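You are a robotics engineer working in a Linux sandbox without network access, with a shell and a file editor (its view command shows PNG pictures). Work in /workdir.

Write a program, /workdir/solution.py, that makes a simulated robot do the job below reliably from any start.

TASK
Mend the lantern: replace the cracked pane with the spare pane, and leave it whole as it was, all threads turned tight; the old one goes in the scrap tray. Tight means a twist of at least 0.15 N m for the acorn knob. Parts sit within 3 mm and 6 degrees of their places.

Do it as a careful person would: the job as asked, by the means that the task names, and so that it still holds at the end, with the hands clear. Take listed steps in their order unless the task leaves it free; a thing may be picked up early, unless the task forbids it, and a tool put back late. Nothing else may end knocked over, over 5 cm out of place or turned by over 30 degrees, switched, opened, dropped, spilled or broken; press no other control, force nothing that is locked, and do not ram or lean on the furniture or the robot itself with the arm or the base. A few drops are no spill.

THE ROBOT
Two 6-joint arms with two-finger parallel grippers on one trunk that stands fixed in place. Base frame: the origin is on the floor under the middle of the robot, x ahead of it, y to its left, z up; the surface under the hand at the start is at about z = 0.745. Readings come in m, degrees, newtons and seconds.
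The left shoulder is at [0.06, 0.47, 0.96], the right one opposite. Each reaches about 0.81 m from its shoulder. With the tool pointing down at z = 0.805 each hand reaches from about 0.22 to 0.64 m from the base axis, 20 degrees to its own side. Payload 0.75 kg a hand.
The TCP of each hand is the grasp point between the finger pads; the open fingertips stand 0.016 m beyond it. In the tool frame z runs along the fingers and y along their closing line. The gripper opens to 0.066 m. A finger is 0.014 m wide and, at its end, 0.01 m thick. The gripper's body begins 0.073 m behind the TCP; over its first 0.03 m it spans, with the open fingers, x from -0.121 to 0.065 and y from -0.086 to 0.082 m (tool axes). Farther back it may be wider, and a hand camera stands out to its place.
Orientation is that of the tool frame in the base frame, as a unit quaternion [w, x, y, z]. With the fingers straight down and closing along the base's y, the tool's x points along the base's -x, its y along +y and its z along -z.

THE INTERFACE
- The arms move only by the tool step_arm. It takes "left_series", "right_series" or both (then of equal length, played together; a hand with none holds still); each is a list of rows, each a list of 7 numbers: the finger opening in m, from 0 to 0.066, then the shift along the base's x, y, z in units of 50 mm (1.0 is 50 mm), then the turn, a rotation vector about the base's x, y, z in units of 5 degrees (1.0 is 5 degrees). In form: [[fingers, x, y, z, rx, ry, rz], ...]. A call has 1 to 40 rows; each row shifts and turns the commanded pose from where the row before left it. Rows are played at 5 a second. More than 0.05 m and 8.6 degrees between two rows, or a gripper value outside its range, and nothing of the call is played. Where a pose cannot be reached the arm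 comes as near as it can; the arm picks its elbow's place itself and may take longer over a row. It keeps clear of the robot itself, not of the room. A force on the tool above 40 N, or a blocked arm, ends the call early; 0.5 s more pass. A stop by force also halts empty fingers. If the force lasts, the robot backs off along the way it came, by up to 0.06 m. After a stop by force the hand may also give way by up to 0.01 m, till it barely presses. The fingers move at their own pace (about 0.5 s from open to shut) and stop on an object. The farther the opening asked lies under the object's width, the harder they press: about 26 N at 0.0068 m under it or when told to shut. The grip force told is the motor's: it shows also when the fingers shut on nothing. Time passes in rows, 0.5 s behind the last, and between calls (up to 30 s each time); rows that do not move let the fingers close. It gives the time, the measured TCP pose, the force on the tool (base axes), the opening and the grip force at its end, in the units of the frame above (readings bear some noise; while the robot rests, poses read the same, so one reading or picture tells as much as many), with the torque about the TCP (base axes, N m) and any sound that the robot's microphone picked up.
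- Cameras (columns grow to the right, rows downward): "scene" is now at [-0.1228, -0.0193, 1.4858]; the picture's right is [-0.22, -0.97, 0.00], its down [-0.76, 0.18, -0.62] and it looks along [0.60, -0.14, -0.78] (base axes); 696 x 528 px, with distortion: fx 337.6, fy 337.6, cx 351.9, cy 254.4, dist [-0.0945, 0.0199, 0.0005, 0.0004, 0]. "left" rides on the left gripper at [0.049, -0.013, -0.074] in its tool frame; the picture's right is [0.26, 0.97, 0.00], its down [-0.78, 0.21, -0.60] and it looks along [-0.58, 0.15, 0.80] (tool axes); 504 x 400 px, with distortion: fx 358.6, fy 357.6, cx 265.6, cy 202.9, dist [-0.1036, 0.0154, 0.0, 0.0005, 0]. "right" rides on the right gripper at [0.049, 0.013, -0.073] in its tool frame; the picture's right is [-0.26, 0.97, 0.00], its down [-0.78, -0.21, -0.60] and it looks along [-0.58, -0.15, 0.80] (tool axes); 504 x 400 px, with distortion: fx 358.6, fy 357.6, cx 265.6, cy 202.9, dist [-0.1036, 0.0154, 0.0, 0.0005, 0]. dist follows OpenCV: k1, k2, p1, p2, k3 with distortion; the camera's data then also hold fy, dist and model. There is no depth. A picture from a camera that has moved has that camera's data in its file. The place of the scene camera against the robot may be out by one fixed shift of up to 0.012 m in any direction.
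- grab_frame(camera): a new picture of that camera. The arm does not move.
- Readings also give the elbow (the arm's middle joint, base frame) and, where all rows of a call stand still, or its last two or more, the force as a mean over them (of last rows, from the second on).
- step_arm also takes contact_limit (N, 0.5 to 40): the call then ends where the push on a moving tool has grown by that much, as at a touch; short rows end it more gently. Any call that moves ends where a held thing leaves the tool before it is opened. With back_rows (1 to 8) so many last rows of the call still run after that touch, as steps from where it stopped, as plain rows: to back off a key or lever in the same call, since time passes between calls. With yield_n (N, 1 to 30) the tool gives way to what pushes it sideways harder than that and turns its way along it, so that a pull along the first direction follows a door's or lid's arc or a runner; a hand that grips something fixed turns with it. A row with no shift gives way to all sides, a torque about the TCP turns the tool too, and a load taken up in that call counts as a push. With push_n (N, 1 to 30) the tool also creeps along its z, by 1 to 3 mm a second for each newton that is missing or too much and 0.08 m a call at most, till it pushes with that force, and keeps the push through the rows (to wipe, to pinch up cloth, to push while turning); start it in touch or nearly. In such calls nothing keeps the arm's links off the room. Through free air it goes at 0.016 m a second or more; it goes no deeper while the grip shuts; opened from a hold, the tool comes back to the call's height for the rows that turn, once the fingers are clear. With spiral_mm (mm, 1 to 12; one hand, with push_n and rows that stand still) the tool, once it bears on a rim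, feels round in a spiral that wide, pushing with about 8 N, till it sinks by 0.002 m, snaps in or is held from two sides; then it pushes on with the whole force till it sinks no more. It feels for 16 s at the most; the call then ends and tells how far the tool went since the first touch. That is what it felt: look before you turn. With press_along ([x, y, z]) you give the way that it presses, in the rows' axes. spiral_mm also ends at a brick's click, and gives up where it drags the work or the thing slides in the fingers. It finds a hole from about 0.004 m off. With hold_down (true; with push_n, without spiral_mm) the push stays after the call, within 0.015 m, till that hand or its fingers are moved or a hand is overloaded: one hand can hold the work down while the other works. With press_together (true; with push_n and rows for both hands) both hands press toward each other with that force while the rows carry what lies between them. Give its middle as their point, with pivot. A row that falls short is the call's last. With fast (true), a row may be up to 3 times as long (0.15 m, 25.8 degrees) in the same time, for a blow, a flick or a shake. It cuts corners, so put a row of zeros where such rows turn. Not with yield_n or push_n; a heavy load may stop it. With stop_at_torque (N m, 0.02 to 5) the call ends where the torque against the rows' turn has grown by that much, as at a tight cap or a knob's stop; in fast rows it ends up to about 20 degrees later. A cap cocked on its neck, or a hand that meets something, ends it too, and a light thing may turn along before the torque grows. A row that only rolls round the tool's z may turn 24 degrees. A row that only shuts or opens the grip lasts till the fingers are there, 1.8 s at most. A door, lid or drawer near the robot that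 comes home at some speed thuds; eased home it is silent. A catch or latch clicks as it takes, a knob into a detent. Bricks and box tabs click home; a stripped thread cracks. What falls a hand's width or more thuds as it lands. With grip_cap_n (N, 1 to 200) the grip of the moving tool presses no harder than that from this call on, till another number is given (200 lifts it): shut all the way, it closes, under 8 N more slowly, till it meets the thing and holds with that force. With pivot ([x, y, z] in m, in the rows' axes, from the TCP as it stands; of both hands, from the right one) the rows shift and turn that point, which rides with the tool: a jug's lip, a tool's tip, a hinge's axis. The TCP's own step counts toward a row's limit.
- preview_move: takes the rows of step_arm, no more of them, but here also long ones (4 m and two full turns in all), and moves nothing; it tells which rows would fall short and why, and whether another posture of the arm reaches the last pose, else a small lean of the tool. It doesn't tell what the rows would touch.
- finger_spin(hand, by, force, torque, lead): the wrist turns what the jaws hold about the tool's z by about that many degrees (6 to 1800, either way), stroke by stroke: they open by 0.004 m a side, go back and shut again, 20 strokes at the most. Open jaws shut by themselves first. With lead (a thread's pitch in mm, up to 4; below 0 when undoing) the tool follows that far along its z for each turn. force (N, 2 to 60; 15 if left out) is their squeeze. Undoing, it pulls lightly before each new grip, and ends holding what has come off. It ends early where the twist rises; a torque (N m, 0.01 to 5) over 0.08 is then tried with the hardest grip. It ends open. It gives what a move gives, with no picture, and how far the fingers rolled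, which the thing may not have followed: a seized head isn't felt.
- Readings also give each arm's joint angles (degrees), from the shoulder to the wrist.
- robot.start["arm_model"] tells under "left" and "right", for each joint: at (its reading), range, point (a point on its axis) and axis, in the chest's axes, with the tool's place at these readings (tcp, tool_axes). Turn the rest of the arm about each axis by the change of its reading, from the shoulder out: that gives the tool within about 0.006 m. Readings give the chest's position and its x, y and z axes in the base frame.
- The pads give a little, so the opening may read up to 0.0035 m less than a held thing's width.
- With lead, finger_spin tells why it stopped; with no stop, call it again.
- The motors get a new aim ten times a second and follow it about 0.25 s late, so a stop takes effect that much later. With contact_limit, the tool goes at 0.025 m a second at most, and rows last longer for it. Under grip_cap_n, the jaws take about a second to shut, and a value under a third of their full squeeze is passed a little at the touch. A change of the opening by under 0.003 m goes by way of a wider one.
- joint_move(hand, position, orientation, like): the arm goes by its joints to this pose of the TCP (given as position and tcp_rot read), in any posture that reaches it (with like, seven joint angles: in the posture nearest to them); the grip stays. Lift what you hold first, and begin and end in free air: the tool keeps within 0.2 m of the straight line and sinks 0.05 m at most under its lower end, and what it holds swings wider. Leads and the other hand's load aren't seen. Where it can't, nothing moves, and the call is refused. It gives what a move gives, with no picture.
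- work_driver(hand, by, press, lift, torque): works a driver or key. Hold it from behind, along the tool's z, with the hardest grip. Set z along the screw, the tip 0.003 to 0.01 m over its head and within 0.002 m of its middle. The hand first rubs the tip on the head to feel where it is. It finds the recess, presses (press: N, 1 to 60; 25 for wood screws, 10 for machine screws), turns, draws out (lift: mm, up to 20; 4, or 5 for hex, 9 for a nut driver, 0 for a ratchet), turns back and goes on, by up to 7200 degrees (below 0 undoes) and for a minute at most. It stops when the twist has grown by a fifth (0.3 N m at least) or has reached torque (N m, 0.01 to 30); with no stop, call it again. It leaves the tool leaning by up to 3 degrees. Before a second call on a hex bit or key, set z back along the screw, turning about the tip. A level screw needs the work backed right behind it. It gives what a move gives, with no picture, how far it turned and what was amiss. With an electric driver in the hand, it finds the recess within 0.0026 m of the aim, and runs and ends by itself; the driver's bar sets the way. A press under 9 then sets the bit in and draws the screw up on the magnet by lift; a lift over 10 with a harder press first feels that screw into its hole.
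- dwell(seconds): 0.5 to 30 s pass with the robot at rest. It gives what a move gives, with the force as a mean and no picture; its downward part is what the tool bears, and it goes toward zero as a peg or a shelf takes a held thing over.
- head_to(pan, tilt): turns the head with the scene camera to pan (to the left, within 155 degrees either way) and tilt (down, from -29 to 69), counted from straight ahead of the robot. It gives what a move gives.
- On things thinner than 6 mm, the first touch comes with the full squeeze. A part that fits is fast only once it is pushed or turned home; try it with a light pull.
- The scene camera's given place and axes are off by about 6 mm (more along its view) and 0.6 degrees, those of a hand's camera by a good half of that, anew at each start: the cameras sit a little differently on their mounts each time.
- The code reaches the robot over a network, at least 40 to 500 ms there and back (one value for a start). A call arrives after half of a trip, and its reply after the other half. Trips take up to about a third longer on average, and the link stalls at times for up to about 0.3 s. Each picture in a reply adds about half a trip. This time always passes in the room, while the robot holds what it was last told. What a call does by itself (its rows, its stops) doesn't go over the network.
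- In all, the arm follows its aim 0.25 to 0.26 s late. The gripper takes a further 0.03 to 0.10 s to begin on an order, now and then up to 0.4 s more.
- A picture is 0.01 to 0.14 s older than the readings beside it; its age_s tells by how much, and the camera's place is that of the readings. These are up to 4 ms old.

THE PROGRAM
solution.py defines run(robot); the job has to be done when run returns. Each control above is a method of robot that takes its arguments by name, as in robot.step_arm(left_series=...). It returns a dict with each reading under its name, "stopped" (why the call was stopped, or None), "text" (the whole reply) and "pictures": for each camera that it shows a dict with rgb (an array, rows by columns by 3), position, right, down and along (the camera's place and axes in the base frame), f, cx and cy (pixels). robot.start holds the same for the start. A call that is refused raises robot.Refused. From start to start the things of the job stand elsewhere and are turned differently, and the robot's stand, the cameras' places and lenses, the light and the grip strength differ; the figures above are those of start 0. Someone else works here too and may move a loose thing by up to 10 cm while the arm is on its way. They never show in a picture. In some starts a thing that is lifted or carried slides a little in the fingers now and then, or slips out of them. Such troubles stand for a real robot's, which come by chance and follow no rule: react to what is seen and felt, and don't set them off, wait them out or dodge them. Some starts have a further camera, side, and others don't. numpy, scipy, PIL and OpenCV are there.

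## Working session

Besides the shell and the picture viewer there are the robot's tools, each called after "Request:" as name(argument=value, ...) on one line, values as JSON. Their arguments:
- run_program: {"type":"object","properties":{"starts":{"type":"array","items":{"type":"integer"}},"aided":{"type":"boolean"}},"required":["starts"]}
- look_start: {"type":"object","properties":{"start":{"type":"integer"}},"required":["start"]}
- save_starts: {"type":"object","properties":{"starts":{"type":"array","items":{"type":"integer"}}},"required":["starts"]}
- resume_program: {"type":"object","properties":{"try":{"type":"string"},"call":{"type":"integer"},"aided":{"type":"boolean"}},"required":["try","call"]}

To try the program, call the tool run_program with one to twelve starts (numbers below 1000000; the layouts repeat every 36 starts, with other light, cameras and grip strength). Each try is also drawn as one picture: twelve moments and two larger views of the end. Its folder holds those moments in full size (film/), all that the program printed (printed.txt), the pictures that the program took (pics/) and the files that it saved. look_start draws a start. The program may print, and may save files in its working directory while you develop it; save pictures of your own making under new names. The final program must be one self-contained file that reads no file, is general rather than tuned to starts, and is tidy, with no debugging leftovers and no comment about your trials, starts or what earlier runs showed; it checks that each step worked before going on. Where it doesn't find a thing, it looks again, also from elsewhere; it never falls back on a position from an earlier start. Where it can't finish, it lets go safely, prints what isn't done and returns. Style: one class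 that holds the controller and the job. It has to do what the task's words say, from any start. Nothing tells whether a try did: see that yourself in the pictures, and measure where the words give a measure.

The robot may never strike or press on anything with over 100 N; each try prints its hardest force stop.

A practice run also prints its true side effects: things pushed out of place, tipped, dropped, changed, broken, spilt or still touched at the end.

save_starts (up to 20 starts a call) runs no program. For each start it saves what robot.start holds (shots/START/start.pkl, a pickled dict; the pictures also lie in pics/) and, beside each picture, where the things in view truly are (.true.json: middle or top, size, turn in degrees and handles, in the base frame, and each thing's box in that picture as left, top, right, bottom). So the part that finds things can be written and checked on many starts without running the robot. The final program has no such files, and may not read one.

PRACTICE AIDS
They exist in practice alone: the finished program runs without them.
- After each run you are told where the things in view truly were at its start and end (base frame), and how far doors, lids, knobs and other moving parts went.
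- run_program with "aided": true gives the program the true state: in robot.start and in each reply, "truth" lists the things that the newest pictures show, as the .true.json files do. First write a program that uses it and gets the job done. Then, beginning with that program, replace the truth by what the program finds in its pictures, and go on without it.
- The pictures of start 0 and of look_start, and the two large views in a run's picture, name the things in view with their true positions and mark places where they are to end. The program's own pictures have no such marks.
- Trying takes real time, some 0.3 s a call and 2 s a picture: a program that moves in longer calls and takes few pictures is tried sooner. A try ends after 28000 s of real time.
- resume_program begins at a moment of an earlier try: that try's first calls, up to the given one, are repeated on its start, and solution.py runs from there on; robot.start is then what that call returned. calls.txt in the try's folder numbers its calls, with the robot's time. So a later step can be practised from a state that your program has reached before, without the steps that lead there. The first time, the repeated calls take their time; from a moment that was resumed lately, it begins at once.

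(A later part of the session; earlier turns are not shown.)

```bash
cd /workdir; sed -n 1,560p dev/cls.py
```

```text
class Setback(Exception):
    """A step did not work; it is worth a new look and another try."""


class LanternMender:
    """Drives both arms and their cameras, and mends the lantern with them."""

    def __init__(self, robot):
        self.robot = robot
        self.arms = {}
        chest = pose(robot.start["chest position"], square(np.transpose(robot.start["chest axes"])))
        for hand in HANDS:
            model = robot.start["arm_model"][hand]
            self.arms[hand] = SimpleNamespace(
                at=np.radians(model["at"])[JOINTS], limits=np.radians(model["range"])[JOINTS] + LIMIT_MARGINS,
                points=apply(chest, np.array(model["point"])[JOINTS]), axes=unit(np.array(model["axis"])[JOINTS]) @ chest[:3, :3].T,
                tool=chest @ pose(model["tcp"], square(np.transpose(model["tool_axes"]))),
                offsets=np.zeros(6), base=np.zeros(3), mount=nominal_mount(hand), mount_quality=0.0, gain=np.ones(3),
                slack=np.zeros(6), opening=OPEN, load=None, hold=None)
        self.read(robot.start)
        for arm in self.arms.values():
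            arm.aim = arm.q
        self.sightings, self.placings, self.board_views, self.drags, self.undone = [], [], [], [], []
        self.lantern = self.home = self.tray = self.spare = self.knob = self.roof = None
        self.roof_on, self.knob_on, self.spare_racked, self.pane_moved = True, True, True, False
        self.swings = (-50, 25)

    # Moving the arms

    def read(self, reply):
        """Takes the readings of a reply."""
        for hand, arm in self.arms.items():
            w, x, y, z = reply[hand + "_tcp_rot"]
            told = pose(reply[hand + "_position"], Rotation.from_quat([x, y, z, w]).as_matrix())
            arm.q = inverse(arm, told, np.radians(reply[hand + "_joint angles"])[JOINTS])
            arm.width = reply[hand + "_grip_width"]
            arm.force = np.array(reply[hand + "_ft_force"])
            arm.twist = np.array(reply[hand + "_ft_torque"]) @ told[:3, 2]
        return reply

    def where(self, hand, q=None):
        """The calibrated pose of the tool."""
        arm = self.arms[hand]
        return shift(*arm.base) @ forward(arm, (arm.q if q is None else q) + arm.offsets)[0]

    def to_wrist(self, hand, T):
        arm = self.arms[hand]
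        return T[:3, 3] - WRIST * T[:3, 2] - arm.base - arm.points[1]

    def stretch(self, hand, T):
        """How far the wrist is from the shoulder with the tool at T."""
        return np.linalg.norm(self.to_wrist(hand, T))

    def reach(self, hand, places):
        return np.linalg.norm(places[..., :2, 3] - self.arms[hand].points[1][:2], axis=-1)

    def facing(self, hand, point):
        """The azimuth of the tool over a point at which the wrist is not rolled."""
        return heading(self.arms[hand].points[1][:2] - np.asarray(point)[:2])

    def joints_for(self, hand, target, seed):
        arm = self.arms[hand]
        excess = max(self.stretch(hand, target) - FULL_STRETCH, 0) * unit(self.to_wrist(hand, target))
        return inverse(arm, shift(*(-arm.base - excess)) @ target, seed + arm.offsets) - arm.offsets

    def sag(self, hand, q):
        """How far the joints hang under their aim."""
        return SAG * forward(self.arms[hand], q)[1][2]

    def play(self, hand, aims, rest=1, most=8.5, **options):
        """Sends joint aims as rows. Tells whether a torque stop that was asked for ended them."""
        arm = self.arms[hand]
        poses = [forward(arm, q)[0] for q in (arm.aim, *aims)]
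        rows = []
        for before, after in zip(poses, poses[1:]):
            step = gap(after, before) / np.r_[[0.05] * 3, [np.radians(5)] * 3]
            parts = int(np.ceil(max(np.linalg.norm(step[:3]) / 0.98, np.linalg.norm(step[3:]) * 5 / most, 1e-3)))
            rows += [[float(arm.opening), *map(float, step / parts)]] * parts
        rows += [[float(arm.opening), 0, 0, 0, 0, 0, 0]] * rest
        for first in range(0, len(rows), 40):
            reply = self.read(self.robot.step_arm(**{hand + "_series": rows[first:first + 40]}, **options))
            if reply["stopped"] or "out of reach" in reply["text"]:
                arm.aim, arm.slack = arm.q, np.zeros(6)
                if "torque grew" in str(reply["stopped"]):
                    return True
                raise Setback(reply["stopped"] or "the arm fell short of its aim")
        arm.aim = aims[-1] if len(aims) else arm.aim
        return False

    def path(self, hand, targets, speed=0.025, spin=7.0):
        """The joint angles along straight lines through the targets, or None. At a joint's limit the tool leans instead."""
        arm = self.arms[hand]
        here, path = self.where(hand), [arm.q]
        low, high = np.minimum(arm.limits[:, 0], arm.q - 0.01), np.maximum(arm.limits[:, 1], arm.q + 0.01)
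        for target in targets:
            step = gap(target, here)
            count = int(np.ceil(max(np.linalg.norm(step[:3]) / speed, np.degrees(np.linalg.norm(step[3:])) / spin, 1e-3)))
            for i in range(1, count + 1):
                T = nudge(here, step * i / count)
                if step[0] < 0 and min(T[0, 3], apply(T, (0, 0, -WRIST))[0] + 0.05) < TRUNK_X:
                    return None
                q = self.joints_for(hand, T, path[-1])
                if (q < low).any() or (q > high).any():
                    T = forward(arm, q)[0]
                    fit = least_squares(lambda q: gap(T, forward(arm, q)[0]) / [0.1, 0.1, 0.1, 5, 5, 5], path[-1], bounds=(low - 1e-6, high + 1e-6))
                    q = fit.x
                    if np.linalg.norm(fit.fun) > 0.1:
                        return None
                if abs(q - path[-1]).max() > 0.8:
                    return None
                path.append(q)
            here = target
        return path

    def can_reach(self, hand, target):
        """Whether the arm can travel to the target with no joint at its limit there."""
        path, limits = self.path(hand, self.route(hand, target)), self.arms[hand].limits
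        return path is not None and abs(path[-1][:, None] - limits).min() > 0.005

    def move(self, hand, *targets, **pace):
        """Goes through the targets, leading each joint by its sag and its friction."""
        arm = self.arms[hand]
        path = self.path(hand, targets, **pace)
        if path is None:
            raise Setback("the arm cannot go that way")
        slack, aims = arm.slack, []
        bias = arm.aim - arm.q - slack - self.sag(hand, arm.q)
        for before, q in zip(path, path[1:]):
            slack = np.clip(slack + q - before, -SLACK, SLACK)
            aims.append(q + slack + self.sag(hand, q) + bias)
        self.play(hand, aims)
        arm.slack = np.clip(path[-1] + slack - arm.q, -SLACK, SLACK)

    def route(self, hand, target, height=None):
        """Up, across and down to the target."""
        height = height or CLEAR_Z[self.arms[hand].load]
        return [shift(z=max(height - T[2, 3], 0)) @ T for T in (self.where(hand), target)] + [target]

    def travel(self, hand, target, height=None, opening=None):
        """Goes to the target over the top of everything. Empty fingers take the opening once they are up."""
        arm, above = self.arms[hand], self.route(hand, target, height)[0]
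        if opening is not None and arm.load is None:
            if opening > arm.opening and above[2, 3] > self.where(hand)[2, 3] + 0.02:
                self.move(hand, above)
            arm.opening = opening
        self.move(hand, *self.route(hand, target, height))

    def park(self, hand):
        """Takes the hand out of the way, to its own side."""
        point = (0.3, 0.33 if hand == "left" else -0.33, 1.04)
        self.travel(hand, tool_pose(point, self.facing(hand, point)), opening=OPEN)

    def sync(self, hand):
        """Gives the arm an aim that is known exactly, a little above where it is."""
        arm = self.arms[hand]
        T = shift(z=0.02) @ forward(arm, arm.q)[0]
        q = inverse(arm, T, arm.q)
        x, y, z, w = Rotation.from_matrix(T[:3, :3]).as_quat()
        self.read(self.robot.joint_move(hand=hand, position=T[:3, 3].tolist(), orientation=[w, x, y, z], like=np.degrees(np.insert(q, 2, 0)).tolist()))
        arm.aim, arm.slack = q, np.zeros(6)

    def spin(self, hand, angle, speed=16.0, **options):
        """Rolls the last joint to an angle."""
        arm = self.arms[hand]
        end = np.r_[arm.aim[:5], np.radians(angle)]
        count = int(np.ceil(np.degrees(abs(end[5] - arm.aim[5])) / speed + 1e-6))
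        return self.play(hand, np.linspace(arm.aim, end, count + 1)[1:], most=23, **options)

    def bear(self, hand, force):
        """Aims the soft joints so that the hand presses straight down with this force and no other."""
        arm = self.arms[hand]
        arm.slack = np.zeros(6)
        aim = arm.q + self.sag(hand, arm.q) - force * forward(arm, arm.q)[1][2] / STIFFNESS
        self.play(hand, np.linspace(arm.aim, aim, 3)[1:], rest=2)

    def touch_down(self, hand, force=5.0):
        """Lets the hand sink till it rests on something."""
        for _ in range(8):
            before = self.where(hand)[2, 3]
            self.bear(hand, force)
            if before - self.where(hand)[2, 3] < 0.0005:
                if self.arms[hand].force[2] > 2.5:
                    break
                force += 2
        self.bear(hand, 0)

    def edge(self, hand, error, weights, lever):
        """One small step against an error, made mostly with the joints that stick least."""
        arm = self.arms[hand]
        jacobian = forward(arm, arm.q + arm.offsets)[1]
        jacobian[:3] += np.cross(jacobian[3:].T, lever).T
        misses = weights @ error
        effort = np.diag(1 / np.radians([5, 0.4, 5, 0.8, 5, 5]))
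        step = 0.7 * np.linalg.lstsq(np.r_[weights @ jacobian, effort], np.r_[misses * (abs(misses) > 0.9), np.zeros(6)], rcond=None)[0]
        slack, wanted = np.clip(arm.slack + step * [0, 0.5, 0, 0, 0, 0], -SLACK, SLACK), arm.q + step
        self.play(hand, [arm.aim + step + slack - arm.slack])
        arm.slack = np.clip(wanted + slack - arm.q, -SLACK, SLACK)

    def align(self, hand, target, hold, limits, tries=12, only_down=False):
        """Brings a frame that rides with the tool to the target, within limits in mm and degrees along the target's heading."""
        weights = np.kron(np.eye(2), turn(z=-heading(target[:, 0]))[:3, :3]) / (np.array(limits) * MM_DEG)[:, None]
        for _ in range(tries):
            tool = self.where(hand)
            here = tool @ inv(hold)
            error = gap(target, here)
            error[2] = min(error[2], 0) if only_down else error[2]
            if abs(weights @ error).max() < 1:
                return
            if np.linalg.norm(error[:3]) > 0.012 or np.linalg.norm(error[3:]) > 0.05:
                self.move(hand, target @ hold)
            else:
                self.edge(hand, error, weights, here[:3, 3] - tool[:3, 3])
            if abs(self.arms[hand].force[2] + 8 * (self.arms[hand].load == "lantern")) > 20:
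                self.bear(hand, 0)
                raise Setback("the hand meets something on its way")

    def settle(self, hand, target, across=0.7, height=1.5, angle=0.8, tries=12):
        self.align(hand, target, np.eye(4), [across, across, height, angle, angle, angle], tries)

    def grip(self, hand, opening, rest=2, **options):
        self.arms[hand].opening = opening
        self.play(hand, [], rest=rest, **options)

    def pinch(self, hand, name, force=200):
        """Shuts the fingers and checks by their width that the part is between them."""
        self.grip(hand, 0.0, grip_cap_n=force)
        if not WIDTHS[name][0] < self.arms[hand].width < WIDTHS[name][1]:
            raise Setback(f"the fingers did not close on the {name}")

    def take(self, hand, name, place):
        """Grips the part that stands at this place, to carry it."""
        self.pinch(hand, name)
        self.arms[hand].load, self.arms[hand].hold = name, inv(place) @ self.where(hand)
        self.roof_on &= name != "roof"
        self.knob_on &= name != "knob"

    def holds(self, hand):
        arm = self.arms[hand]
        return arm.load is not None and arm.width > 0.5 * WIDTHS[arm.load][0]

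    def carried(self, hand):
        """The pose of the part in the hand."""
        return self.where(hand) @ inv(self.arms[hand].hold)

    def release(self, hand):
        arm = self.arms[hand]
        arm.load = None
        self.grip(hand, min(arm.width + (0.022 if arm.width > 0.01 else 0.014), OPEN), rest=3)

    def set_down(self, hand, place):
        """Lowers the part in the hand till it rests at this place, and lets go."""
        self.settle(hand, shift(z=0.004) @ place @ self.arms[hand].hold, 1.7, 2, 1.2, tries=6)
        self.touch_down(hand)
        self.release(hand)

    def back_off(self, hand, height=0.05):
        self.move(hand, shift(z=height) @ self.where(hand), speed=0.015)

    def clearance(self, tool):
        """The least distance of the hand at this pose from the lantern, the spare and what stands round the board."""
        x, y = self.lantern[:2, 3]
        columns = [[x, y, 0.077, 0.135], [x, y, 0.035, 0.17]] if self.roof_on else [[x, y, 0.065, 0.11], [x, y, 0.01, 0.17]]
        if self.spare_racked:
            columns += [[*apply(self.spare, (along, 0, 0))[:2], 0.012, 0.092] for along in (-0.025, 0, 0.025)]
        columns = np.vstack([columns, np.c_[self.beyond, np.tile([0, 0.056], (len(self.beyond), 1))]])
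        balls = apply(tool, HAND_BALLS[:, :3])[:, None]
        aside, above = np.linalg.norm(balls[..., :2] - columns[:, :2], axis=2) - columns[:, 2], balls[..., 2] - BOARD_Z - columns[:, 3]
        return (np.hypot(aside.clip(0), above.clip(0)) - HAND_BALLS[:, 3:]).min()

    def handiest(self, hand, tools):
        """Of several tool poses, the one with room round the hand and an easy posture."""
        def cost(tool):
            q = self.joints_for(hand, tool, self.arms[hand].q)
            cramped = max(0.025 - self.clearance(tool), 0) + max(self.stretch(hand, tool) - 0.575, 0)
            return 30 * cramped + 0.1 * abs(q[5]) + 0.1 * abs(q[3]) + 5 * max(0.5 - q[4], 0) + 5 * max(abs(q[5]) - 2.7, 0) + max(abs(q[3]) - 1.6, 0)

        ranked = sorted(tools, key=cost)
        return next((tool for tool in ranked if self.can_reach(hand, tool)), ranked[0])

    # Looking

    def look(self, camera):
        """A picture with its camera's pose. Open fingers in it calibrate a hand camera's mount."""
        picture = self.robot.grab_frame(camera=camera)["pictures"][camera]
        view = SimpleNamespace(rgb=np.asarray(picture["rgb"]), focal=np.array([picture["f"], picture.get("fy", picture["f"])]),
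                               centre=np.array([picture["cx"], picture["cy"]]), dist=np.array(picture.get("dist", np.zeros(5)), float))
        if camera in HANDS:
            arm = self.arms[camera]
            view.rgb = np.clip(view.rgb * arm.gain + 0.5, 0, 255).astype(np.uint8)
< truncated lines 290-304 >
...gain *= np.clip(WHITE * white[1] / white, 0.8, 1.25) ** 0.5

    def viewpoint(self, hand, point, distance, swing, lean, floor):
        """The tool pose from which the hand's camera sees the point; it leans more where the arm is too short."""
        mount, sight = self.arms[hand].mount, PAST_PANE if self.arms[hand].load == "pane" else BETWEEN_FINGERS
        for lean in np.arange(lean, 61, 3):
            T = tool_pose((0, 0, 0), self.facing(hand, point) + swing, lean)
            ray = (T @ mount)[:3, :3] @ unit(sight)
            T[:3, 3] = point - apply(T @ mount, distance * unit(sight))
            T[:3, 3] += max(floor - T[2, 3], 0) / ray[2] * ray
            if self.stretch(hand, T) < EASY_STRETCH:
                break
        return T

    def look_at(self, hand, point, distance, swing=0.0, lean=0.0):
        """Looks at a point with a hand's camera, from as near the asked side as the arm can."""
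        for share in (1.0, 0.75, 0.5, 0.25, 0.0):
            target = self.viewpoint(hand, np.asarray(point), distance, share * swing, share * lean, CLEAR_Z[self.arms[hand].load])
            if self.can_reach(hand, target):
                break
        self.travel(hand, target, opening=OPEN)
        return self.look(hand)

    def find(self, spot, hands):
        """Looks over the board from one place after another till spot finds its thing; None if it never does."""
        for hand in hands:
            side = 1 if hand == "left" else -1
            for x, y, swing in ((0.45, 0.12, 0), (0.45, -0.05, 0), (0.33, 0.2, 30), (0.45, 0.28, 30), (0.33, 0.02, -20), (0.52, 0.1, -35)):
                found = spot(self.look_at(hand, (x, y * side, BOARD_Z + 0.03), 0.42, swing * side))
                if found is not None:
                    break
            self.park(hand)
            if found is not None:
                return found
        return None

    def spot_roof(self, view):
        roof = find_roof(view, lambda T: tilt(T) < 25 and -0.14 < T[2, 3] - BOARD_Z < 0.08)
        return None if roof is None else view.pose @ roof

    def see_roof(self, hand, guess):
        """The roof as the hand's camera sees it now, near the guess or anywhere in the picture."""
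        view = self.look(hand)
        for looseness in (0.02, 0.07, None):
            roof = track_roof(view, guess, looseness) if looseness else self.spot_roof(view)
            if roof is not None:
                return roof
        raise Setback("the roof is not where it was")

    def spot_frame(self, view):
        near = np.arange(-0.14, 0.141, 0.007)
        places = grid(self.lantern[0, 3] + near, self.lantern[1, 3] + near, BOARD_Z, heading(self.lantern[:, 0]) + np.arange(-45, 46, 9))
        guess, _ = search_solids([view], FRAME[4:7], places)
        frame, quality = fit_solids([view], FRAME, guess, [6, 6, 1, 0.5, 0.5, 6])
        return upright(frame, (0, 0, 0.1)) if quality > 0.5 else None

    def see_frame(self, views, solids=FRAME, blockers=()):
        frame, quality = fit_solids(views, solids, self.lantern, [3, 3, 1, 0.5, 0.5, 3], blockers)
        if quality < 0.45:
            raise Setback("the frame is not where it was")
        return frame

    def spot_tray(self, view):
        places = grid(np.arange(0.22, 0.66, 0.012), np.arange(-0.46, 0.24, 0.012), BOARD_Z, range(0, 180, 15))
        guess, score = search_solids([view], TRAY, places[apart(places, self.lantern) > 0.11], tray_likeness)
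        tray, quality = max((fit_solids([view], TRAY, guess @ turn(z=yaw), [8, 8, 1, 0.3, 0.3, 6]) for yaw in (0, 90)), key=lambda fit: fit[1])
        return upright(tray, (0, 0, 0)) if score > 0.3 and quality > 0.45 else None

    def spot_spare(self, view):
        places = grid(np.arange(0.26, 0.7, 0.008), np.arange(-0.42, 0.28, 0.008), BOARD_Z + 0.046, range(-135, -44, 15))
        guess, score = search_solids([view], RACKED_PANE, places[apart(places, self.lantern) > 0.09])
        spare, quality = fit_solids([view], RACKED_PANE, guess, [8, 8, 1, 2, 1, 6])
        return spare if score > 0.25 and quality > 0.45 else None

    def see_knob(self, views, guesses):
        """The knob's pose, from the guess that suits the views best; None where it is not seen."""
        middle, seen = apply(guesses[0], KNOB_MIDDLE), []
        for view in views:
            near = [polygon for polygon in patches(brass_mask(view.rgb)) if np.linalg.norm(under(view, polygon, middle[2]) - middle) < 0.03]
            seen += [(view, max(near, key=cv2.contourArea))] if near else []
        if not seen:
            return None
        score, knob = max((match_patches(seen, KNOB[0], guess) for guess in guesses), key=lambda fit: fit[0])
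        return pose(fit_solids(views, KNOB, knob, [2, 2, 1, 1, 1, 0.1])[0][:3, 3], knob[:3, :3]) if score > 0.55 else None

    def study_knob(self, hand, place):
        """Looks from several sides at what may be the knob, to tell whether it stands or lies."""
        views = [self.look_at(hand, (*place[:2, 3], BOARD_Z), 0.25, swing) for swing in (-40, 40, 0)]
        return self.see_knob(views, [shift(*place[:2, 3], z) @ T for z in (BOARD_Z, TABLE_Z) for T in KNOB_POSTURES])

    def spot_knob(self, view):
        others = [(LANTERN[0], self.lantern)] + ([] if self.roof_on or self.roof is None else [(ROOF[0], self.roof)])
        for polygon in patches(brass_mask(view.rgb)):
            score, place = max((match_patches([(view, polygon)], KNOB[0], shift(z=BOARD_Z) @ T) for T in KNOB_POSTURES[::2]), key=lambda fit: fit[0])
            behind = any(hidden(apply(inv(T), view.pose[:3, 3]), apply(inv(T) @ place, [KNOB_MIDDLE]), body)[0] for body, T in others)
            within_reach = place[0, 3] > TRUNK_X + 0.07 and self.reach(view.hand, place) < 0.66
            knob = self.study_knob(view.hand, place) if score > 0.48 and within_reach and not behind else None
            if knob is not None:
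                return knob
        return None

    def knob_on_rod(self):
        """Tells by a look from the side whether the knob is on top of the lantern."""
        hand = min(HANDS, key=lambda hand: self.reach(hand, self.lantern))
        view = self.look_at(hand, apply(self.lantern, (0, 0, 0.14)), 0.22, 0, 35)
        self.park(hand)
        roof = self.spot_roof(view)
        points = apply(inv(view.pose) @ (self.lantern if roof is None else roof), KNOB[0].points * 0.3 + (0, 0, 0.178))
        return sample(brass_mask(view.rgb), project(view, points)[None]).mean() > 0.4

    def find_lantern(self):
        """Finds the lantern by the dots on its roof, or by its frame where the roof is off."""
        if self.arms["left"].load != "roof":
            fixed = (self.spot_roof(self.look(camera)) for camera in ("scene", "side") if camera in self.robot.start["pictures"])
            roof = None if self.sightings else next((roof for roof in fixed if roof is not None), None)
            roof = self.find(self.spot_roof, HANDS) if roof is None else roof
            if roof is None:
                raise Setback("the roof was not found")
            self.roof_on = apply(roof, ROOF_MIDDLE)[2] > BOARD_Z + 0.09
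            if self.roof_on:
                self.lantern = upright(roof, ROOF_MIDDLE)
                return
            self.roof = roof
        frame = self.find(self.spot_frame, HANDS[::-1])
        if frame is None:
            raise Setback("the lantern was not found")
        self.lantern = frame

    def calibrate(self):
        """Fits each arm's joint offsets so that all views of the roof agree. Gives each view's misfit."""
        middle = shift(*ROOF_MIDDLE)

        def placed(x):
            return [shift(*step[:2]) @ T @ turn(z=step[2]) for T, step in zip(self.placings, x[18:].reshape(-1, 3))]

        def misfit(x):
            errors, places, faults = [], placed(x), dict(zip(HANDS, x[:18].reshape(2, 9)))
            for view, roof, placing in self.sightings:
                arm, fault = self.arms[view.hand], faults[view.hand]
                seen = shift(*fault[6:]) @ forward(arm, view.q + fault[:6])[0] @ arm.mount @ roof
                errors.append(gap(seen @ middle, places[placing] @ middle) / np.r_[[0.0005] * 3, [0.003] * 3])
            return np.r_[np.ravel(errors), 0.7 * x[:18] / spread, x[18:] / np.tile([1, 1, 100], len(places))]

        spread = np.tile(np.r_[np.radians([1, 0.7, 0.7, 2.5, 2.5, 2.5]), [0.003] * 3], 2)
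        first = np.concatenate([np.r_[arm.offsets, arm.base] for arm in self.arms.values()] + [np.zeros(3 * len(self.placings))])
        fit = least_squares(misfit, first, x_scale=[1e-3] * 18 + [1e-3, 1e-3, 0.1] * len(self.placings), loss="soft_l1", f_scale=2, max_nfev=25)
        misfits = abs(fit.fun[:6 * len(self.sightings)]).reshape(-1, 6).max(1)
        for arm, fault in zip(self.arms.values(), fit.x[:18].reshape(2, 9)):
            arm.offsets, arm.base = fault[:6], fault[6:]
        self.placings = placed(fit.x)
        return misfits

    def study_lantern(self, viewpoints):
        """Looks at the roof from several sides with both hands, and calibrates the arms on it."""
        earlier = len(self.sightings)
        self.placings.append(self.lantern)
        for hand in HANDS:
            for distance, swing, lean in viewpoints:
                view = self.look_at(hand, apply(self.lantern, ROOF_MIDDLE), distance, swing, lean)
                roof = self.spot_roof(view)
                if roof is not None:
                    self.sightings.append((view, inv(view.pose) @ roof, len(self.placings) - 1))
                    self.lantern = upright(roof, ROOF_MIDDLE)
                    self.balance(view, roof)
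            self.park(hand)
        hands = [view.hand for view, _, _ in self.sightings[earlier:]]
        if min(map(hands.count, HANDS)) < len(viewpoints) - 2 or self.calibrate()[earlier:].max() > 8:
            del self.sightings[earlier:], self.placings[-1]
            self.calibrate()
            raise Setback("the views of the lantern do not agree")
        self.lantern = self.placings[-1]

    def survey_board(self):
        """Finds the tray and the spare pane, and maps the free part of the board."""
        for hand, y in (("left", 0.18), ("right", -0.16)):
            self.board_views += [self.look_at(hand, (x, y, BOARD_Z), 0.45, swing) for x, swing in ((0.42, 30 * np.sign(y)), (0.47, 0))]
            self.park(hand)
        for name, spot in (("tray", self.spot_tray), ("spare", self.spot_spare))[:1 + self.spare_racked]:
            found = spot(self.board_views[-1])
            found = self.find(spot, HANDS[::-1]) if found is None else found
            if found is not None:
                setattr(self, name, found)
            elif getattr(self, name) is None:
                raise Setback(f"the {name} was not found")
        views = [view for view, _, _ in self.sightings] + self.board_views
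        for view in views:
            view.pose = self.where(view.hand, view.q) @ self.arms[view.hand].mount
        self.cells, self.room, self.beyond = map_board(views, self.lantern, self.tray)

    # The whole lantern

    def survey(self):
        for hand in HANDS:
            self.sync(hand)
            self.park(hand)
        self.find_lantern()
        self.study_lantern([(0.3, 0, 15), (0.24, 40, 10), (0.22, 0, 0), (0.24, -40, 10), (0.2, 0, 35), (0.17, 0, 15)])
        self.survey_board()

    def work_place(self):
        """A free place and a heading at which both hands can work on the lantern."""
        left, right = self.reach("left", self.cells) - 0.545, self.reach("right", self.cells) - 0.635
        strain = np.maximum(left, right).clip(-0.015) + 10 * (left - 0.012).clip(0) + 10 * (right - 0.065).clip(0)
        squeeze = self.cells[:, 1, 3] + 0.21 - self.cells[self.room > 0.01, 1, 3].max()
        distance = apart(self.cells, self.lantern)
        cost = strain + 2 * (0.085 - self.room).clip(0) + 5 * (0.075 - self.room).clip(0) + 2 * squeeze.clip(0) + 0.05 * distance
        askew = wrap(self.facing("right", self.lantern[:3, 3]) + 3 - heading(self.lantern[:, 0]))
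        if cost[distance.argmin()] < cost.min() + 0.025 and abs(askew) < 10:
            return self.lantern
        place = self.cells[cost.argmin()]
        return place @ turn(z=self.facing("right", place[:3, 3]) + 3)

    def approach_roof(self, hand, roof, hold, height=1.8):
        """Brings the open hand to its hold on the roof or the knob, following the roof if it has moved."""
        self.travel(hand, shift(z=0.05) @ roof @ hold, opening=0.05)
        for _ in range(4):
            seen = self.see_roof(hand, roof)
            moved, roof = apart(seen @ shift(*ROOF_MIDDLE), roof), level(seen, ROOF_MIDDLE)
            if moved > 0.02:
                break
            if moved < 0.006:
                self.settle(hand, shift(z=0.025) @ roof @ hold, 2, 4, 2, tries=3)
                seen = level(self.see_roof(hand, roof), ROOF_MIDDLE)
                if apart(seen, roof) > 0.006:
                    break
                self.settle(hand, seen @ hold, 0.9, height, 1, tries=8)
                return seen
            self.move(hand, shift(z=0.05) @ roof @ hold)
        raise Setback("the roof has moved")

    def stand_lantern(self, hand, seen):
        """Stands the held lantern upright where its foot is seen, and lets go."""
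        self.lantern = upright(seen, (0, 0, 0))
        self.settle(hand, shift(z=-0.001) @ self.lantern @ inv(seen) @ self.where(hand), 2, 2, 1.5, tries=4)
        self.release(hand)

    def carry_lantern(self, place):
        """Moves the lantern by its knob, so low that the board can share its weight."""
        if apart(self.lantern, place) < 0.01 and abs(wrap(heading(place[:, 0]) - heading(self.lantern[:, 0]))) < 5:
            return
        waist, lift = (0, 0, KNOB_SEAT + KNOB_WAIST), shift(z=0.012)

        def awkwardness(choice):
            hand, hold = choice
            tools = [lift @ T @ hold for T in (self.lantern, place)]
            swing = max(abs(wrap(heading(T[:, 0]) - self.facing(hand, T[:3, 3]))) for T in tools)
            return tilt(hold @ turn(x=180)) + 0.05 * swing + 2000 * max(*(self.stretch(hand, T) - 0.58 for T in tools), 0) + 3 * (hand == "right")

        hand, hold = min(((hand, tool_pose(waist, azimuth, lean)) for hand in HANDS for azimuth in range(0, 360, 10) for lean in range(0, 36, 5)), key=awkwardness)
        arm = self.arms[hand]
        self.take(hand, "lantern", self.approach_roof(hand, self.lantern, hold, 2.5))
        self.home = self.lantern if self.home is None else self.home
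        self.settle(hand, lift @ self.lantern @ arm.hold, 3.5, 4, 1.6, tries=2)
        halfway = nudge(self.lantern, gap(place, self.lantern) / 2)
        halfway[:3, 3] = self.cells[(self.room.clip(0, 0.075) - 0.3 * apart(self.cells, halfway)).argmax(), :3, 3]
        self.move(hand, lift @ halfway @ arm.hold, lift @ place @ arm.hold, speed=0.012, spin=4)
        self.stand_lantern(hand, self.see_roof(hand, self.carried(hand)))
```

```bash
cd /workdir; sed -n 561,1108p dev/cls.py | head -c 29500
```

```text
        self.back_off(hand)
        seen = self.see_roof(hand, self.lantern)
        self.lantern = upright(seen, ROOF_MIDDLE)
        self.park(hand)
        if tilt(seen) > 4 or apart(self.lantern, place) > 0.018:
            raise Setback("the lantern does not stand where it was to go")

    def bring_lantern(self):
        self.carry_lantern(self.work_place())
        self.study_lantern([(0.24, 30, 10), (0.2, -20, 20), (0.17, 0, 15)])
        self.home = self.lantern if self.home is None else self.home

    def return_lantern(self):
        """Puts the lantern back where it stood, or as near to that as the tray allows."""
        near = np.arange(-0.1, 0.101, 0.005)
        places = grid(self.home[0, 3] + near, self.home[1, 3] + near, BOARD_Z, [heading(self.home[:, 0])])
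        aside = np.linalg.norm((abs(apply(inv(self.tray), places[:, :3, 3])[:, :2]) - TRAY_HALF).clip(0), axis=1)
        self.carry_lantern(places[(apart(places, self.home) + 10 * (0.074 - aside).clip(0)).argmin()])

    # The knob

    def knob_pose(self, rise):
        """The left tool's pose on the lantern's axis, with the knob this far above its seat."""
        return tool_pose(apply(self.lantern, (0, 0, KNOB_SEAT + KNOB_WAIST + rise)), heading(self.where("left")[:, 0]))

    def follow_lantern(self):
        """Updates the lantern's place from the left hand's camera. Gives its height over the board and how far it has turned."""
        seen = self.see_roof("left", self.lantern)
        turned = abs(wrap(heading(seen[:, 0]) - heading(self.lantern[:, 0])))
        self.lantern = upright(seen, (0, 0, KNOB_SEAT))
        return seen[2, 3] - BOARD_Z, turned

    def approach_knob(self):
        waist = apply(self.lantern, (0, 0, KNOB_SEAT + KNOB_WAIST))
        hold = inv(self.lantern) @ tool_pose(waist, self.facing("left", waist))
        self.lantern = upright(self.approach_roof("left", self.lantern, hold, 4), ROOF_MIDDLE)

    def regrip_knob(self, angle, rise, force=20):
        self.grip("left", 0.045)
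        self.spin("left", angle)
        self.settle("left", self.knob_pose(rise), 1, 2.5, 1.2, tries=8)
        self.pinch("left", "knob", force)

    def stroke(self, angle, press, **options):
        """Turns the gripped knob, pressing down so that the lantern stays put. Tells whether the thread held against it."""
        self.bear("left", press)
        stopped = self.spin("left", angle, **options)
        if not stopped:
            self.drags.append(abs(self.arms["left"].twist))
            self.bear("left", 0)
        return self.follow_lantern()[1] > 12 or stopped

    def knob_holds(self):
        """A light pull on the gripped knob: tells whether the lantern comes with it."""
        grasp = self.where("left")
        self.settle("left", shift(z=0.011) @ grasp, 1.7, 3, 1.6, tries=6)
        if self.follow_lantern()[0] < 0.003:
            return False
        self.settle("left", grasp, 1.7, 1.5, 1.6, tries=4)
        self.bear("left", 0)
        self.follow_lantern()
        return True

    def lift_knob(self):
        """Takes the gripped knob off the rod if two pulls show that it is free. Tells whether it was."""
        if self.knob_holds() or self.knob_holds():
            return False
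        self.take("left", "knob", self.where("left") @ inv(tool_pose((0, 0, KNOB_WAIST), 0)))
        self.back_off("left", 0.02)
        self.spin("left", 0)
        return True

    def unscrew_knob(self):
        self.approach_knob()
        for press in (14, 20, 26):
            self.regrip_knob(-160, 0, 200)
            if not self.stroke(-120, press, speed=6):
                break
        for number in range(16):
            self.regrip_knob(-160, min(0.0009 * number, 0.006))
            self.stroke(160, 8)
            if number >= 6 and self.lift_knob():
                return
        raise Setback("the knob does not come off")

    def parking_spots(self, hand="left"):
        """Two free places for the knob and the roof, within reach of this hand and of the left one."""
        margin = np.min([0.55 - self.reach("left", self.cells), 0.58 - self.reach(hand, self.cells), apart(self.cells, self.lantern) - 0.165], axis=0)
        usable = np.nonzero((margin > min(-0.02, margin[self.room > 0.02].max() - 0.06)) & (self.room > 0.02))[0][::3]
        cells, margin, room = self.cells[usable], margin[usable], self.room[usable]
        knob, roof = np.minimum(margin, room - 0.035), np.minimum(margin + 0.005, room - 0.055)
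        if self.knob is not None:
            return self.knob, cells[np.minimum(roof, apart(cells, self.knob) - 0.115).argmax()]
        both = np.minimum(np.minimum.outer(knob, roof), apart(cells[:, None], cells) - 0.115)
        i, j = np.unravel_index((both + 0.1 * np.add.outer(knob, roof)).argmax(), both.shape)
        return cells[i], cells[j]

    def knob_grasp(self, hand, knob):
        """A grasp from above. On a lying knob it leans toward the tip if there is room, so that the hand can stand it up."""
        if tilt(knob) < 45:
            waist = apply(knob, (0, 0, KNOB_WAIST))
            return self.handiest(hand, [tool_pose(waist, self.facing(hand, waist) + swing) for swing in range(-135, 136, 15)])
        for leans in (KNOB_LEANS, (0, 0)):
            grasp = self.handiest(hand, [tool_pose(apply(knob, KNOB_MIDDLE), heading(knob[:, 2]) + about, lean) @ shift(-0.003, 0, -0.007) for about, lean in zip((180, 0), leans)])
            if self.clearance(grasp) > 0.005 and self.stretch(hand, grasp) < EASY_STRETCH and self.can_reach(hand, grasp):
                break
        return grasp

    def take_knob(self, hand):
        """Grips the loose knob and lifts it."""
        arm, hold = self.arms[hand], inv(self.knob) @ self.knob_grasp(hand, self.knob)
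        self.travel(hand, shift(z=0.045) @ self.knob @ hold, opening=0.05)
        for rise in (0.025, 0.0):
            yaws = (0,) if tilt(self.knob) < 45 else (0, -7, 7, -14, 14)
            knob = self.see_knob([self.look(hand)], [turn(z=yaw) @ self.knob for yaw in yaws])
            if knob is None or apart(knob, self.knob) > 0.015:
                raise Setback("the knob has moved")
            self.knob = knob
            self.settle(hand, shift(z=rise) @ knob @ hold, 0.7 + 40 * rise, 1.5 + 60 * rise)
        self.take(hand, "knob", self.knob)
        x, _, z = inv(arm.hold)[:3, 3]
        arm.hold = inv(pose((x, 0, z), inv(arm.hold)[:3, :3]))
        self.knob = None
        self.back_off(hand, 0.03)

    def put_knob(self, hand):
        """Puts the held knob on a free spot: upright if the hand can lean far enough for that, else on its side."""
        hold, spot = self.arms[hand].hold, self.parking_spots(hand)[0][:3, 3]
        lean = np.degrees(np.arctan2(-hold[2, 0], -hold[2, 2]))
        tools = [tool_pose(spot, self.facing(hand, spot) + swing, np.clip(lean, *KNOB_LEANS) * (abs(lean) < 72)) for swing in range(-135, 136, 15)]
        rise = shift(z=BOARD_Z - apply(tools[0] @ inv(hold), KNOB[0].points)[:, 2].min())
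        place = self.handiest(hand, [rise @ tool for tool in tools]) @ inv(hold)
        self.travel(hand, shift(z=0.025) @ place @ hold)
        self.set_down(hand, place)
        self.back_off(hand, 0.04)
        self.knob = self.study_knob(hand, place)
        self.park(hand)

    def stand_knob(self):
        """Sees to it that the knob stands upright where the left hand can take it."""
        for _ in range(4):
            for hand in HANDS:
                if self.arms[hand].load == "knob":
                    self.put_knob(hand)
            if self.knob is None:
                raise Setback("the knob was not found")
            near = self.reach("left", self.knob) < EASY_STRETCH
            if near and tilt(self.knob) < 45:
                return
            self.take_knob("left" if near else "right")
        raise Setback("the knob does not stand up")

    def remove_knob(self):
        if self.knob_on:
            self.unscrew_knob()
        self.stand_knob()

    def start_knob(self):
        """Sets the knob on the rod and turns it in till a light pull shows that the thread has taken."""
        hand, arm = "left", self.arms["left"]
        self.travel(hand, tool_pose(apply(self.lantern, (0, 0, KNOB_SEAT + KNOB_WAIST + 0.035)), self.facing(hand, self.lantern[:3, 3])))
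        for aside in ((0, 0), (0, 0), (1.3, 0), (-1.3, 0), (0, 1.3), (0, -1.3)):
            self.settle(hand, self.knob_pose(0.024), 2, 3, 2, tries=3)
            self.spin(hand, 160)
            self.follow_lantern()
            seat = pose(apply(self.lantern, (0, 0, KNOB_SEAT))) @ turn(z=heading(self.carried(hand)[:, 0]))
            seat[:3, 3] += self.where(hand)[:3, :2] @ aside / 1000
            for rise, tries in ((0.016, 12), (0.012, 4), (0.009, 3)):
                self.align(hand, shift(z=rise) @ seat, arm.hold, [0.5, 0.5, 1.5, 1, 1, 3], tries)
            self.touch_down(hand, 4)
            arm.load, self.knob_on = None, True
            self.stroke(-160, 6, speed=10)
            if self.knob_holds() or self.knob_holds():
                return
            arm.load, self.knob_on = "knob", False
        raise Setback("the knob does not take its thread")

    def tighten_knob(self):
        """Winds the wrist up against the seated knob till the twist, less the friction, is well above tight."""
        hand, arm = "left", self.arms["left"]
        for press in (16, 22, 28):
            self.regrip_knob(0, 0, 200)
            self.bear(hand, press)
            twists = []
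            for _ in range(30):
                self.spin(hand, np.degrees(arm.aim[5]) - 1.5)
                twists.append(-arm.twist - np.median(self.drags))
                if len(twists) > 2 and np.mean(twists[-3:]) > 1.45 * TIGHT:
                    self.bear(hand, 0)
                    return
            self.bear(hand, 0)
            self.follow_lantern()
        raise Setback("the knob does not get tight")

    def fit_knob(self):
        if self.knob_on:
            self.approach_knob()
            self.regrip_knob(160, 0.003)
            self.lift_knob()
        if not self.knob_on:
            self.stand_knob()
            self.take_knob("left")
            self.start_knob()
        for number in range(14):
            self.regrip_knob(160, max(0.005 - 0.0009 * number, 0))
            if self.stroke(-160, 12, stop_at_torque=0.2):
                break
        self.tighten_knob()
        self.release("left")
        self.back_off("left")
        self.park("left")
        error, rise = self.inspect()
        if rise > 0.0025 or abs(error[5]) > 5.5:
            self.remove_knob()
            self.fit_roof()
            raise Setback("the knob or the roof was not in its seat")

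    # The roof

    def roof_hold(self):
        """A hold on two flats of the roof's collar."""
        azimuth = self.facing("left", self.lantern[:3, 3]) - heading(self.lantern[:, 0])
        return tool_pose((0, 0, 0.153), 45 * (azimuth // 45 + 0.5), 12) @ shift(z=-0.0095)

    def watch_point(self, hand, point, swing, others):
        """A view of the point from as near as the other hand, at any of its poses, allows."""
        for distance in np.arange(0.19, 0.45, 0.01):
            T = self.viewpoint(hand, point, distance, swing, 30, 0.9)
            if min(hand_gap(T, other) for other in others) > 0.03:
                break
        return T

    def lift_roof(self):
        """Draws the roof up off the rod, while the right hand's camera checks that the frame stays down."""
        hand, hold = "left", self.roof_hold()
        roof = self.approach_roof(hand, self.lantern, hold)
        self.lantern, grasp = upright(roof, ROOF_MIDDLE), roof @ hold
        self.travel("right", self.watch_point("right", apply(self.lantern, (0, 0, 0.1)), 0, [grasp, shift(z=0.075) @ grasp]))
        self.take(hand, "roof", roof)
        self.bear(hand, 0)
        for rise in (0.01, 0.035):
            self.settle(hand, shift(z=rise) @ grasp, 1.3, 3, 1.2, tries=4)
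        view, lifted = self.look("right"), self.carried(hand)
        down, up = (fit_solids([view], FRAME, T, [3, 3, 1, 0.5, 0.5, 3], [(ROOF, lifted)])[1] for T in (self.lantern, lifted))
        if up > max(down, 0.3):
            self.set_down(hand, roof)
            raise Setback("the frame rises with the roof")
        self.settle(hand, shift(z=0.075) @ grasp, 1.7, 3, 1.2, tries=3)

    def remove_roof(self):
        hand, arm = "left", self.arms["left"]
        if self.roof_on:
            self.lift_roof()
        if self.holds(hand):
            place = shift(z=-ROOF_RIM) @ pose(self.parking_spots()[1][:3, 3], self.lantern[:3, :3])
            self.travel(hand, shift(z=0.03) @ place @ arm.hold)
            arm.hold = inv(self.see_roof(hand, self.carried(hand))) @ self.where(hand)
            self.set_down(hand, place)
            self.back_off(hand)
            self.roof = self.see_roof(hand, place)
            self.park(hand)

    def take_roof(self):
        hand, hold = "left", self.roof_hold()
        self.lantern = self.see_frame([self.look_at(hand, apply(self.lantern, (0, 0, 0.1)), 0.2, 0, 12)], GLAZED_FRAME)
        views = []
        for rise in (0.09, 0.03):
            self.travel(hand, shift(z=rise) @ self.lantern @ hold, 0.93)
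            views.append(self.look(hand))
        self.lantern = upright(self.see_frame(views, GLAZED_FRAME), (0, 0, KNOB_SEAT))
        self.take(hand, "roof", self.approach_roof(hand, level(self.roof, ROOF_MIDDLE), hold))
        self.back_off(hand, 0.03)

    def lower_roof(self, rises):
        """Lowers the held roof along the rod, and lets go once it rests on the posts."""
        hand, arm = "left", self.arms["left"]
        for number, rise in enumerate(rises):
            if number < 2:
                arm.hold = inv(self.see_roof(hand, self.carried(hand))) @ self.where(hand)
            self.align(hand, self.lantern @ shift(z=0.14 + rise), shift(z=-0.14) @ arm.hold, [0.7, 0.7, 1.8, 0.9, 0.9, 1], 12 if number < 2 else 4)
            if self.carried(hand)[2, 3] > BOARD_Z + rise + 0.005:
                self.touch_down(hand)
                break
        self.bear(hand, 0)
        if self.see_roof(hand, self.carried(hand))[2, 3] > BOARD_Z + 0.008:
            raise Setback("the roof does not slide down the rod")
        self.release(hand)
        self.roof_on = True
        self.back_off(hand)
        self.follow_lantern()
        self.park(hand)

    def inspect(self):
        """A look from the side. Gives the roof's error against the frame, and the knob's height over its seat."""
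        view = self.look_at("right", apply(self.lantern, (0, 0, 0.12)), 0.22, 0, 35)
        self.park("right")
        roof = self.spot_roof(view)
        if roof is None:
            raise Setback("the roof is not where it was")
        self.lantern = upright(roof, (0, 0, KNOB_SEAT))
        frame, quality = fit_solids([view], GLAZED_FRAME, self.lantern, [1.5, 1.5, 1.5, 0.5, 0.5, 6], [(ROOF, roof)])
        if quality < 0.45:
            raise Setback("the frame is not seen under the roof")
        knob, _ = fit_solids([view], KNOB, roof @ shift(z=KNOB_SEAT + 0.002), [0.5, 0.5, 4, 0.5, 0.5, 0.1])
        self.lantern = upright(frame, (0, 0, KNOB_SEAT))
        return gap(inv(frame) @ roof @ shift(*ROOF_MIDDLE), shift(*ROOF_MIDDLE)) / MM_DEG, apply(inv(roof), knob[:3, 3])[2] - KNOB_SEAT

    def fit_roof(self):
        hand = "left"
        if not self.roof_on:
            if not self.holds(hand):
                self.take_roof()
            self.travel(hand, shift(z=0.085) @ self.lantern @ self.arms[hand].hold)
            self.lower_roof((0.065, 0.045, 0.04, 0.035, 0.03, 0.025, 0.02, 0.012, 0.006, 0.002))
        for _ in range(3):
            if (abs(self.inspect()[0]) < [6, 6, 2.6, 2, 2, 3.5]).all():
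                return
            self.take(hand, "roof", self.approach_roof(hand, self.lantern, self.roof_hold()))
            self.lower_roof((0.007, 0.005, 0.002))
        raise Setback("the roof does not sit square on the frame")

    # The panes

    def see_slot(self):
        """Looks at the open frame with the right hand's camera. Gives the pose of the pane in its grooves, or None."""
        point, askew = apply(self.lantern, (0, 0, 0.09)), wrap(heading(self.lantern[:, 0]) - self.facing("right", self.lantern[:3, 3]))
        view = self.look_at("right", point, 0.22, askew - 33, 25)
        self.lantern = frame = self.see_frame([view])
        guess, _ = search_solids([view], PANE, np.array([frame @ SLOT @ shift(z=rise) for rise in np.arange(0, 0.09, 0.003)]))
        fits = [fit_solids([view], PANE, T, [0.3, 0.3, 3, 0.3, 1, 0.3], [(FRAME, frame)]) for T in (frame @ SLOT, guess)]
        pane, quality = max(fits, key=lambda fit: fit[1])
        self.lantern = self.see_frame([self.look_at("right", point, 0.17, askew, 20)])
        return self.lantern @ inv(frame) @ pane if quality > 0.45 else None

    def pane_hold(self):
        """A hold on a pane's top edge, leaning as far as the arm needs to draw the pane out of the frame."""
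        holds = [tool_pose((0, 0, 0.042), 0, lean) for lean in range(30, 46, 3)]
        return next((hold for hold in holds if self.stretch("right", self.lantern @ SLOT @ shift(z=0.12) @ hold) < EASY_STRETCH), holds[-1])

    def take_pane(self, pane, rises):
        """Grips a standing pane by its top edge and draws it straight up."""
        hand, grasp = "right", pane @ self.pane_hold()
        self.travel(hand, shift(z=0.03) @ grasp, 0.96, opening=0.018)
        self.settle(hand, shift(z=0.025) @ grasp, 1.7, 3)
        self.settle(hand, grasp)
        self.take(hand, "pane", pane)
        self.bear(hand, 0)
        for rise in rises:
            self.settle(hand, shift(z=rise) @ grasp, 1.3, 4, tries=3)

    def lay_pane(self, places):
        """Sets the held pane's lower edge down, leaning over one of the places, and lets it tip flat."""
        hand, hold = "right", self.arms["right"].hold
        for lean in (45, 36):
            leaning = [shift(0, 0.04 * side, 0.005) @ turn(x=lean * side) @ shift(z=0.046) for side in (-1, 1)]
            target = self.handiest(hand, [place @ T @ hold for place in places for T in leaning])
            if self.clearance(target) > 0.008:
                break
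        self.travel(hand, shift(z=0.05) @ target)
        self.settle(hand, shift(z=0.002) @ target, 3, 2, 3, tries=4)
        self.release(hand)
        self.grip(hand, 0.03)
        self.move(hand, self.where(hand) @ shift(z=-0.04), speed=0.006)

    def pane_in_tray(self):
        view = self.look_at("right", self.tray[:3, 3], 0.25)
        floor = grid(np.arange(-0.068, 0.069, 0.004), np.arange(-0.056, 0.057, 0.004), 0.006, [0])[:, :3, 3]
        return (sample(likeness(view.rgb, PURPLE), project(view, apply(inv(view.pose) @ self.tray, floor))[None]) > 0.2).mean() > 0.15

    def scrap_pane(self):
        if not self.holds("right"):
            pane = self.see_slot()
            if pane is None and self.pane_moved:
                self.undone += [] if self.pane_in_tray() else ["put the cracked pane in the scrap tray"]
                return
            if pane is None:
                raise Setback("the cracked pane is not seen in the frame")
            self.pane_moved = True
            self.take_pane(pane, (0.01, 0.025, 0.045, 0.07, 0.09, 0.11))
        tray = self.spot_tray(self.look_at("right", self.tray[:3, 3], 0.4))
        tray = self.find(self.spot_tray, HANDS[::-1]) if tray is None else tray
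        if tray is None:
            raise Setback("the tray was not found")
        self.tray = tray
        self.lay_pane([tray @ turn(z=yaw) for yaw in (0, 180, 12, -12, 168, 192, 70, 90, 110, 250, 270, 290)])
        if not self.pane_in_tray():
            raise Setback("the cracked pane is not seen in the tray")

    def take_spare(self):
        views = [self.look_at("right", self.spare[:3, 3], 0.22, swing, 20) for swing in (-40, 20, -10)]
        views = [view for view in views if fit_solids([view], RACKED_PANE, self.spare, [4, 4, 2, 2, 1, 3])[1] > 0.6]
        if not views:
            raise Setback("the spare pane is not where it was")
        self.spare, _ = fit_solids(views, RACKED_PANE, self.spare, [4, 4, 2, 2, 1, 3])
        self.take_pane(self.spare, (0.01, 0.03))
        self.spare_racked = False

    def watch_pane(self, swing):
        mouth = self.lantern @ MOUTH
        return self.watch_point("left", apply(mouth, (0, 0, -0.013)), swing, [mouth @ shift(z=z) @ self.pane_hold() for z in (0.075, 0.05, 0, -0.048)])

    def see_pane(self, spread=(2, 2, 2, 2, 2, 1.5)):
        """Measures the held pane against the frame, in two views of the left hand's camera."""
        arm, views = self.arms["right"], []
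        self.swings = self.swings[::-1]
        for swing in self.swings:
            self.move("left", self.watch_pane(swing))
            view, tool = self.look("left"), self.where("right")
            frame, quality = fit_solids([view], FRAME, self.lantern, [4, 4, 2, 1, 1, 2], [(PANE, self.carried("right"))])
            if quality < 0.45:
                raise Setback("the frame is not where it was")
            view.pose = inv(tool) @ self.lantern @ inv(frame) @ view.pose
            views.append(view)
        pane, quality = fit_solids(views, PANE, inv(arm.hold), spread, [(FRAME, inv(tool) @ self.lantern)])
        if quality < 0.5:
            raise Setback("the pane is not seen in the hand")
        arm.hold = inv(pane)

    def pane_at(self):
        """The held pane's lower edge against the mouth of the grooves, in mm and degrees."""
        return gap(inv(self.lantern @ MOUTH) @ self.carried("right") @ shift(z=-0.046), np.eye(4)) / MM_DEG

    def aim_pane(self, along, across, height, tip, limits, tries=12, only_down=False):
        target = self.lantern @ MOUTH @ pose(np.array([along, across, height]) / 1000) @ turn(y=-tip)
        self.align("right", target, shift(z=0.046) @ self.arms["right"].hold, limits, tries, only_down)

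    def enter_slot(self, across):
        """Tries to bring the pane into the grooves, one corner first. Tells whether both corners are in."""
        self.aim_pane(1.2, across, 8, 5, [1.2, 0.8, 2, 1, 1, 0.4])
        self.see_pane()
        self.aim_pane(1.2, across, 6, 5, [0.8, 0.35, 1.5, 1, 1.2, 0.3], 20)
        for along, height, tip in ((1.2, 3, 5), (1, 0, 5), (-0.2, -1, 5), (0, -4, 5), (0, -7, 3)):
            self.aim_pane(along, across, height, tip, [0.8, 0.7, 1.2, 1.5, 1.5, 0.5], 4, only_down=True)
            if self.pane_at()[2] > height + 2.5:
                break
        self.bear("right", 0)
        self.see_pane()
        along, across, height, _, tip, _ = self.pane_at()
        if abs(across) < 2 and height + 0.61 * abs(tip) < -2:
            return True
        self.aim_pane(along, across, 10, -tip, [1.5, 1.5, 2, 2, 2, 1], 4)
        self.see_pane()
        return False

    def insert_pane(self):
        hand = "right"
        self.travel(hand, self.lantern @ MOUTH @ shift(z=0.076) @ self.arms[hand].hold)
        self.travel("left", self.watch_pane(self.swings[1]))
        self.see_pane((4, 2, 4, 2, 6, 1.5))
        self.aim_pane(1, 0, 14, 5, [2, 2, 2, 1, 1, 1])
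        if not any(self.enter_slot(across) for across in (0.4, 0.4, 1.0, -0.2, 0.4)):
            raise Setback("the pane does not go into its grooves")
        for height in (-11, -20, -35, -55, -75, -90):
            self.aim_pane(0.2, 0.4, height, 0, [1.2, 1.2, 3.5, 1, 0.8, 0.8], 3, only_down=True)
        self.touch_down(hand)
        self.release(hand)
        self.back_off(hand, 0.04)
        self.park("left")

    def fit_pane(self):
        hand = "right"
        if self.spare_racked:
            self.take_spare()
        if self.holds(hand):
            self.insert_pane()
        for _ in range(3):
            pane = self.see_slot()
            if pane is None:
                self.spare = self.find(self.spot_spare, HANDS[::-1])
                self.spare_racked = self.spare is not None
                raise Setback("the spare pane is not seen in the frame")
            if apply(inv(self.lantern @ SLOT), pane[:3, 3])[2] < 0.003:
                self.park(hand)
                return
            self.take_pane(pane, ())
            self.touch_down(hand, 8)
            self.release(hand)
            self.back_off(hand, 0.04)
        raise Setback("the spare pane does not go down to its seat")

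    # The job

    def withdraw(self):
        """Parks both hands, the one farther from the lantern first. A loose part stays in its hand."""
        for hand, arm in self.arms.items():
            if arm.load == "lantern" and self.holds(hand):
                self.stand_lantern(hand, self.carried(hand))
            elif not self.holds(hand) and arm.opening < 0.01:
                self.release(hand)
        for hand in sorted(HANDS, key=lambda hand: 0 if self.lantern is None else -apart(self.where(hand), self.lantern)):
            self.move(hand, self.route(hand, self.where(hand))[0], speed=0.015)
            self.park(hand)
            self.sync(hand)

    def take_stock(self):
        """Looks anew for everything that lies loose."""
        self.find_lantern()
        self.survey_board()
        if all(arm.load != "knob" for arm in self.arms.values()):
            self.knob_on = self.roof_on and self.knob_on_rod()
            self.knob = None if self.knob_on else self.find(self.spot_knob, HANDS)

    def attempt(self, step, tries=4):
        for number in range(tries):
            try:
                if number:
                    self.withdraw()
                if number and step != self.survey:
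                    self.take_stock()
                step()
                return True
            except (Setback, ValueError, cv2.error, self.robot.Refused) as trouble:
                print(f"{step.__name__.replace('_', ' ')}: {trouble}")
        return False

    def let_go(self):
        """Puts down what the hands hold, on a free part of the board, and parks them."""
        self.withdraw()
        for hand, arm in self.arms.items():
            if arm.load == "knob":
                self.put_knob(hand)
        if self.arms["left"].load == "roof":
            self.remove_roof()
        if self.holds("right"):
            free = np.minimum(self.room, apart(self.cells, self.lantern) - 0.08) - (self.reach("right", self.cells) - 0.5).clip(0)
            self.lay_pane([self.cells[free.argmax()] @ turn(z=yaw) for yaw in range(0, 360, 45)])
        self.withdraw()

    def mend(self):
        steps = [(self.survey, "find the lantern, the spare pane and the tray"),
                 (self.bring_lantern, "bring the lantern within reach of both hands"),
                 (self.remove_knob, "unscrew the knob"),
                 (self.remove_roof, "lift off the roof"),
                 (self.scrap_pane, "put the cracked pane in the scrap tray"),
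                 (self.fit_pane, "slide the spare pane in"),
                 (self.fit_roof, "put the roof back on"),
                 (self.fit_knob, "screw the knob on tight"),
                 (self.return_lantern, "put the lantern back where it stood")]
        for number, (step, _) in enumerate(steps):
            if not self.attempt(step):
                self.undone += [words for _, words in steps[number:]]
                self.attempt(self.let_go, tries=2)
                break
        print("Not done: " + "; ".join(self.undone) if self.undone else "The lantern is mended.")


def run(robot):
    LanternMender(robot).mend()
```

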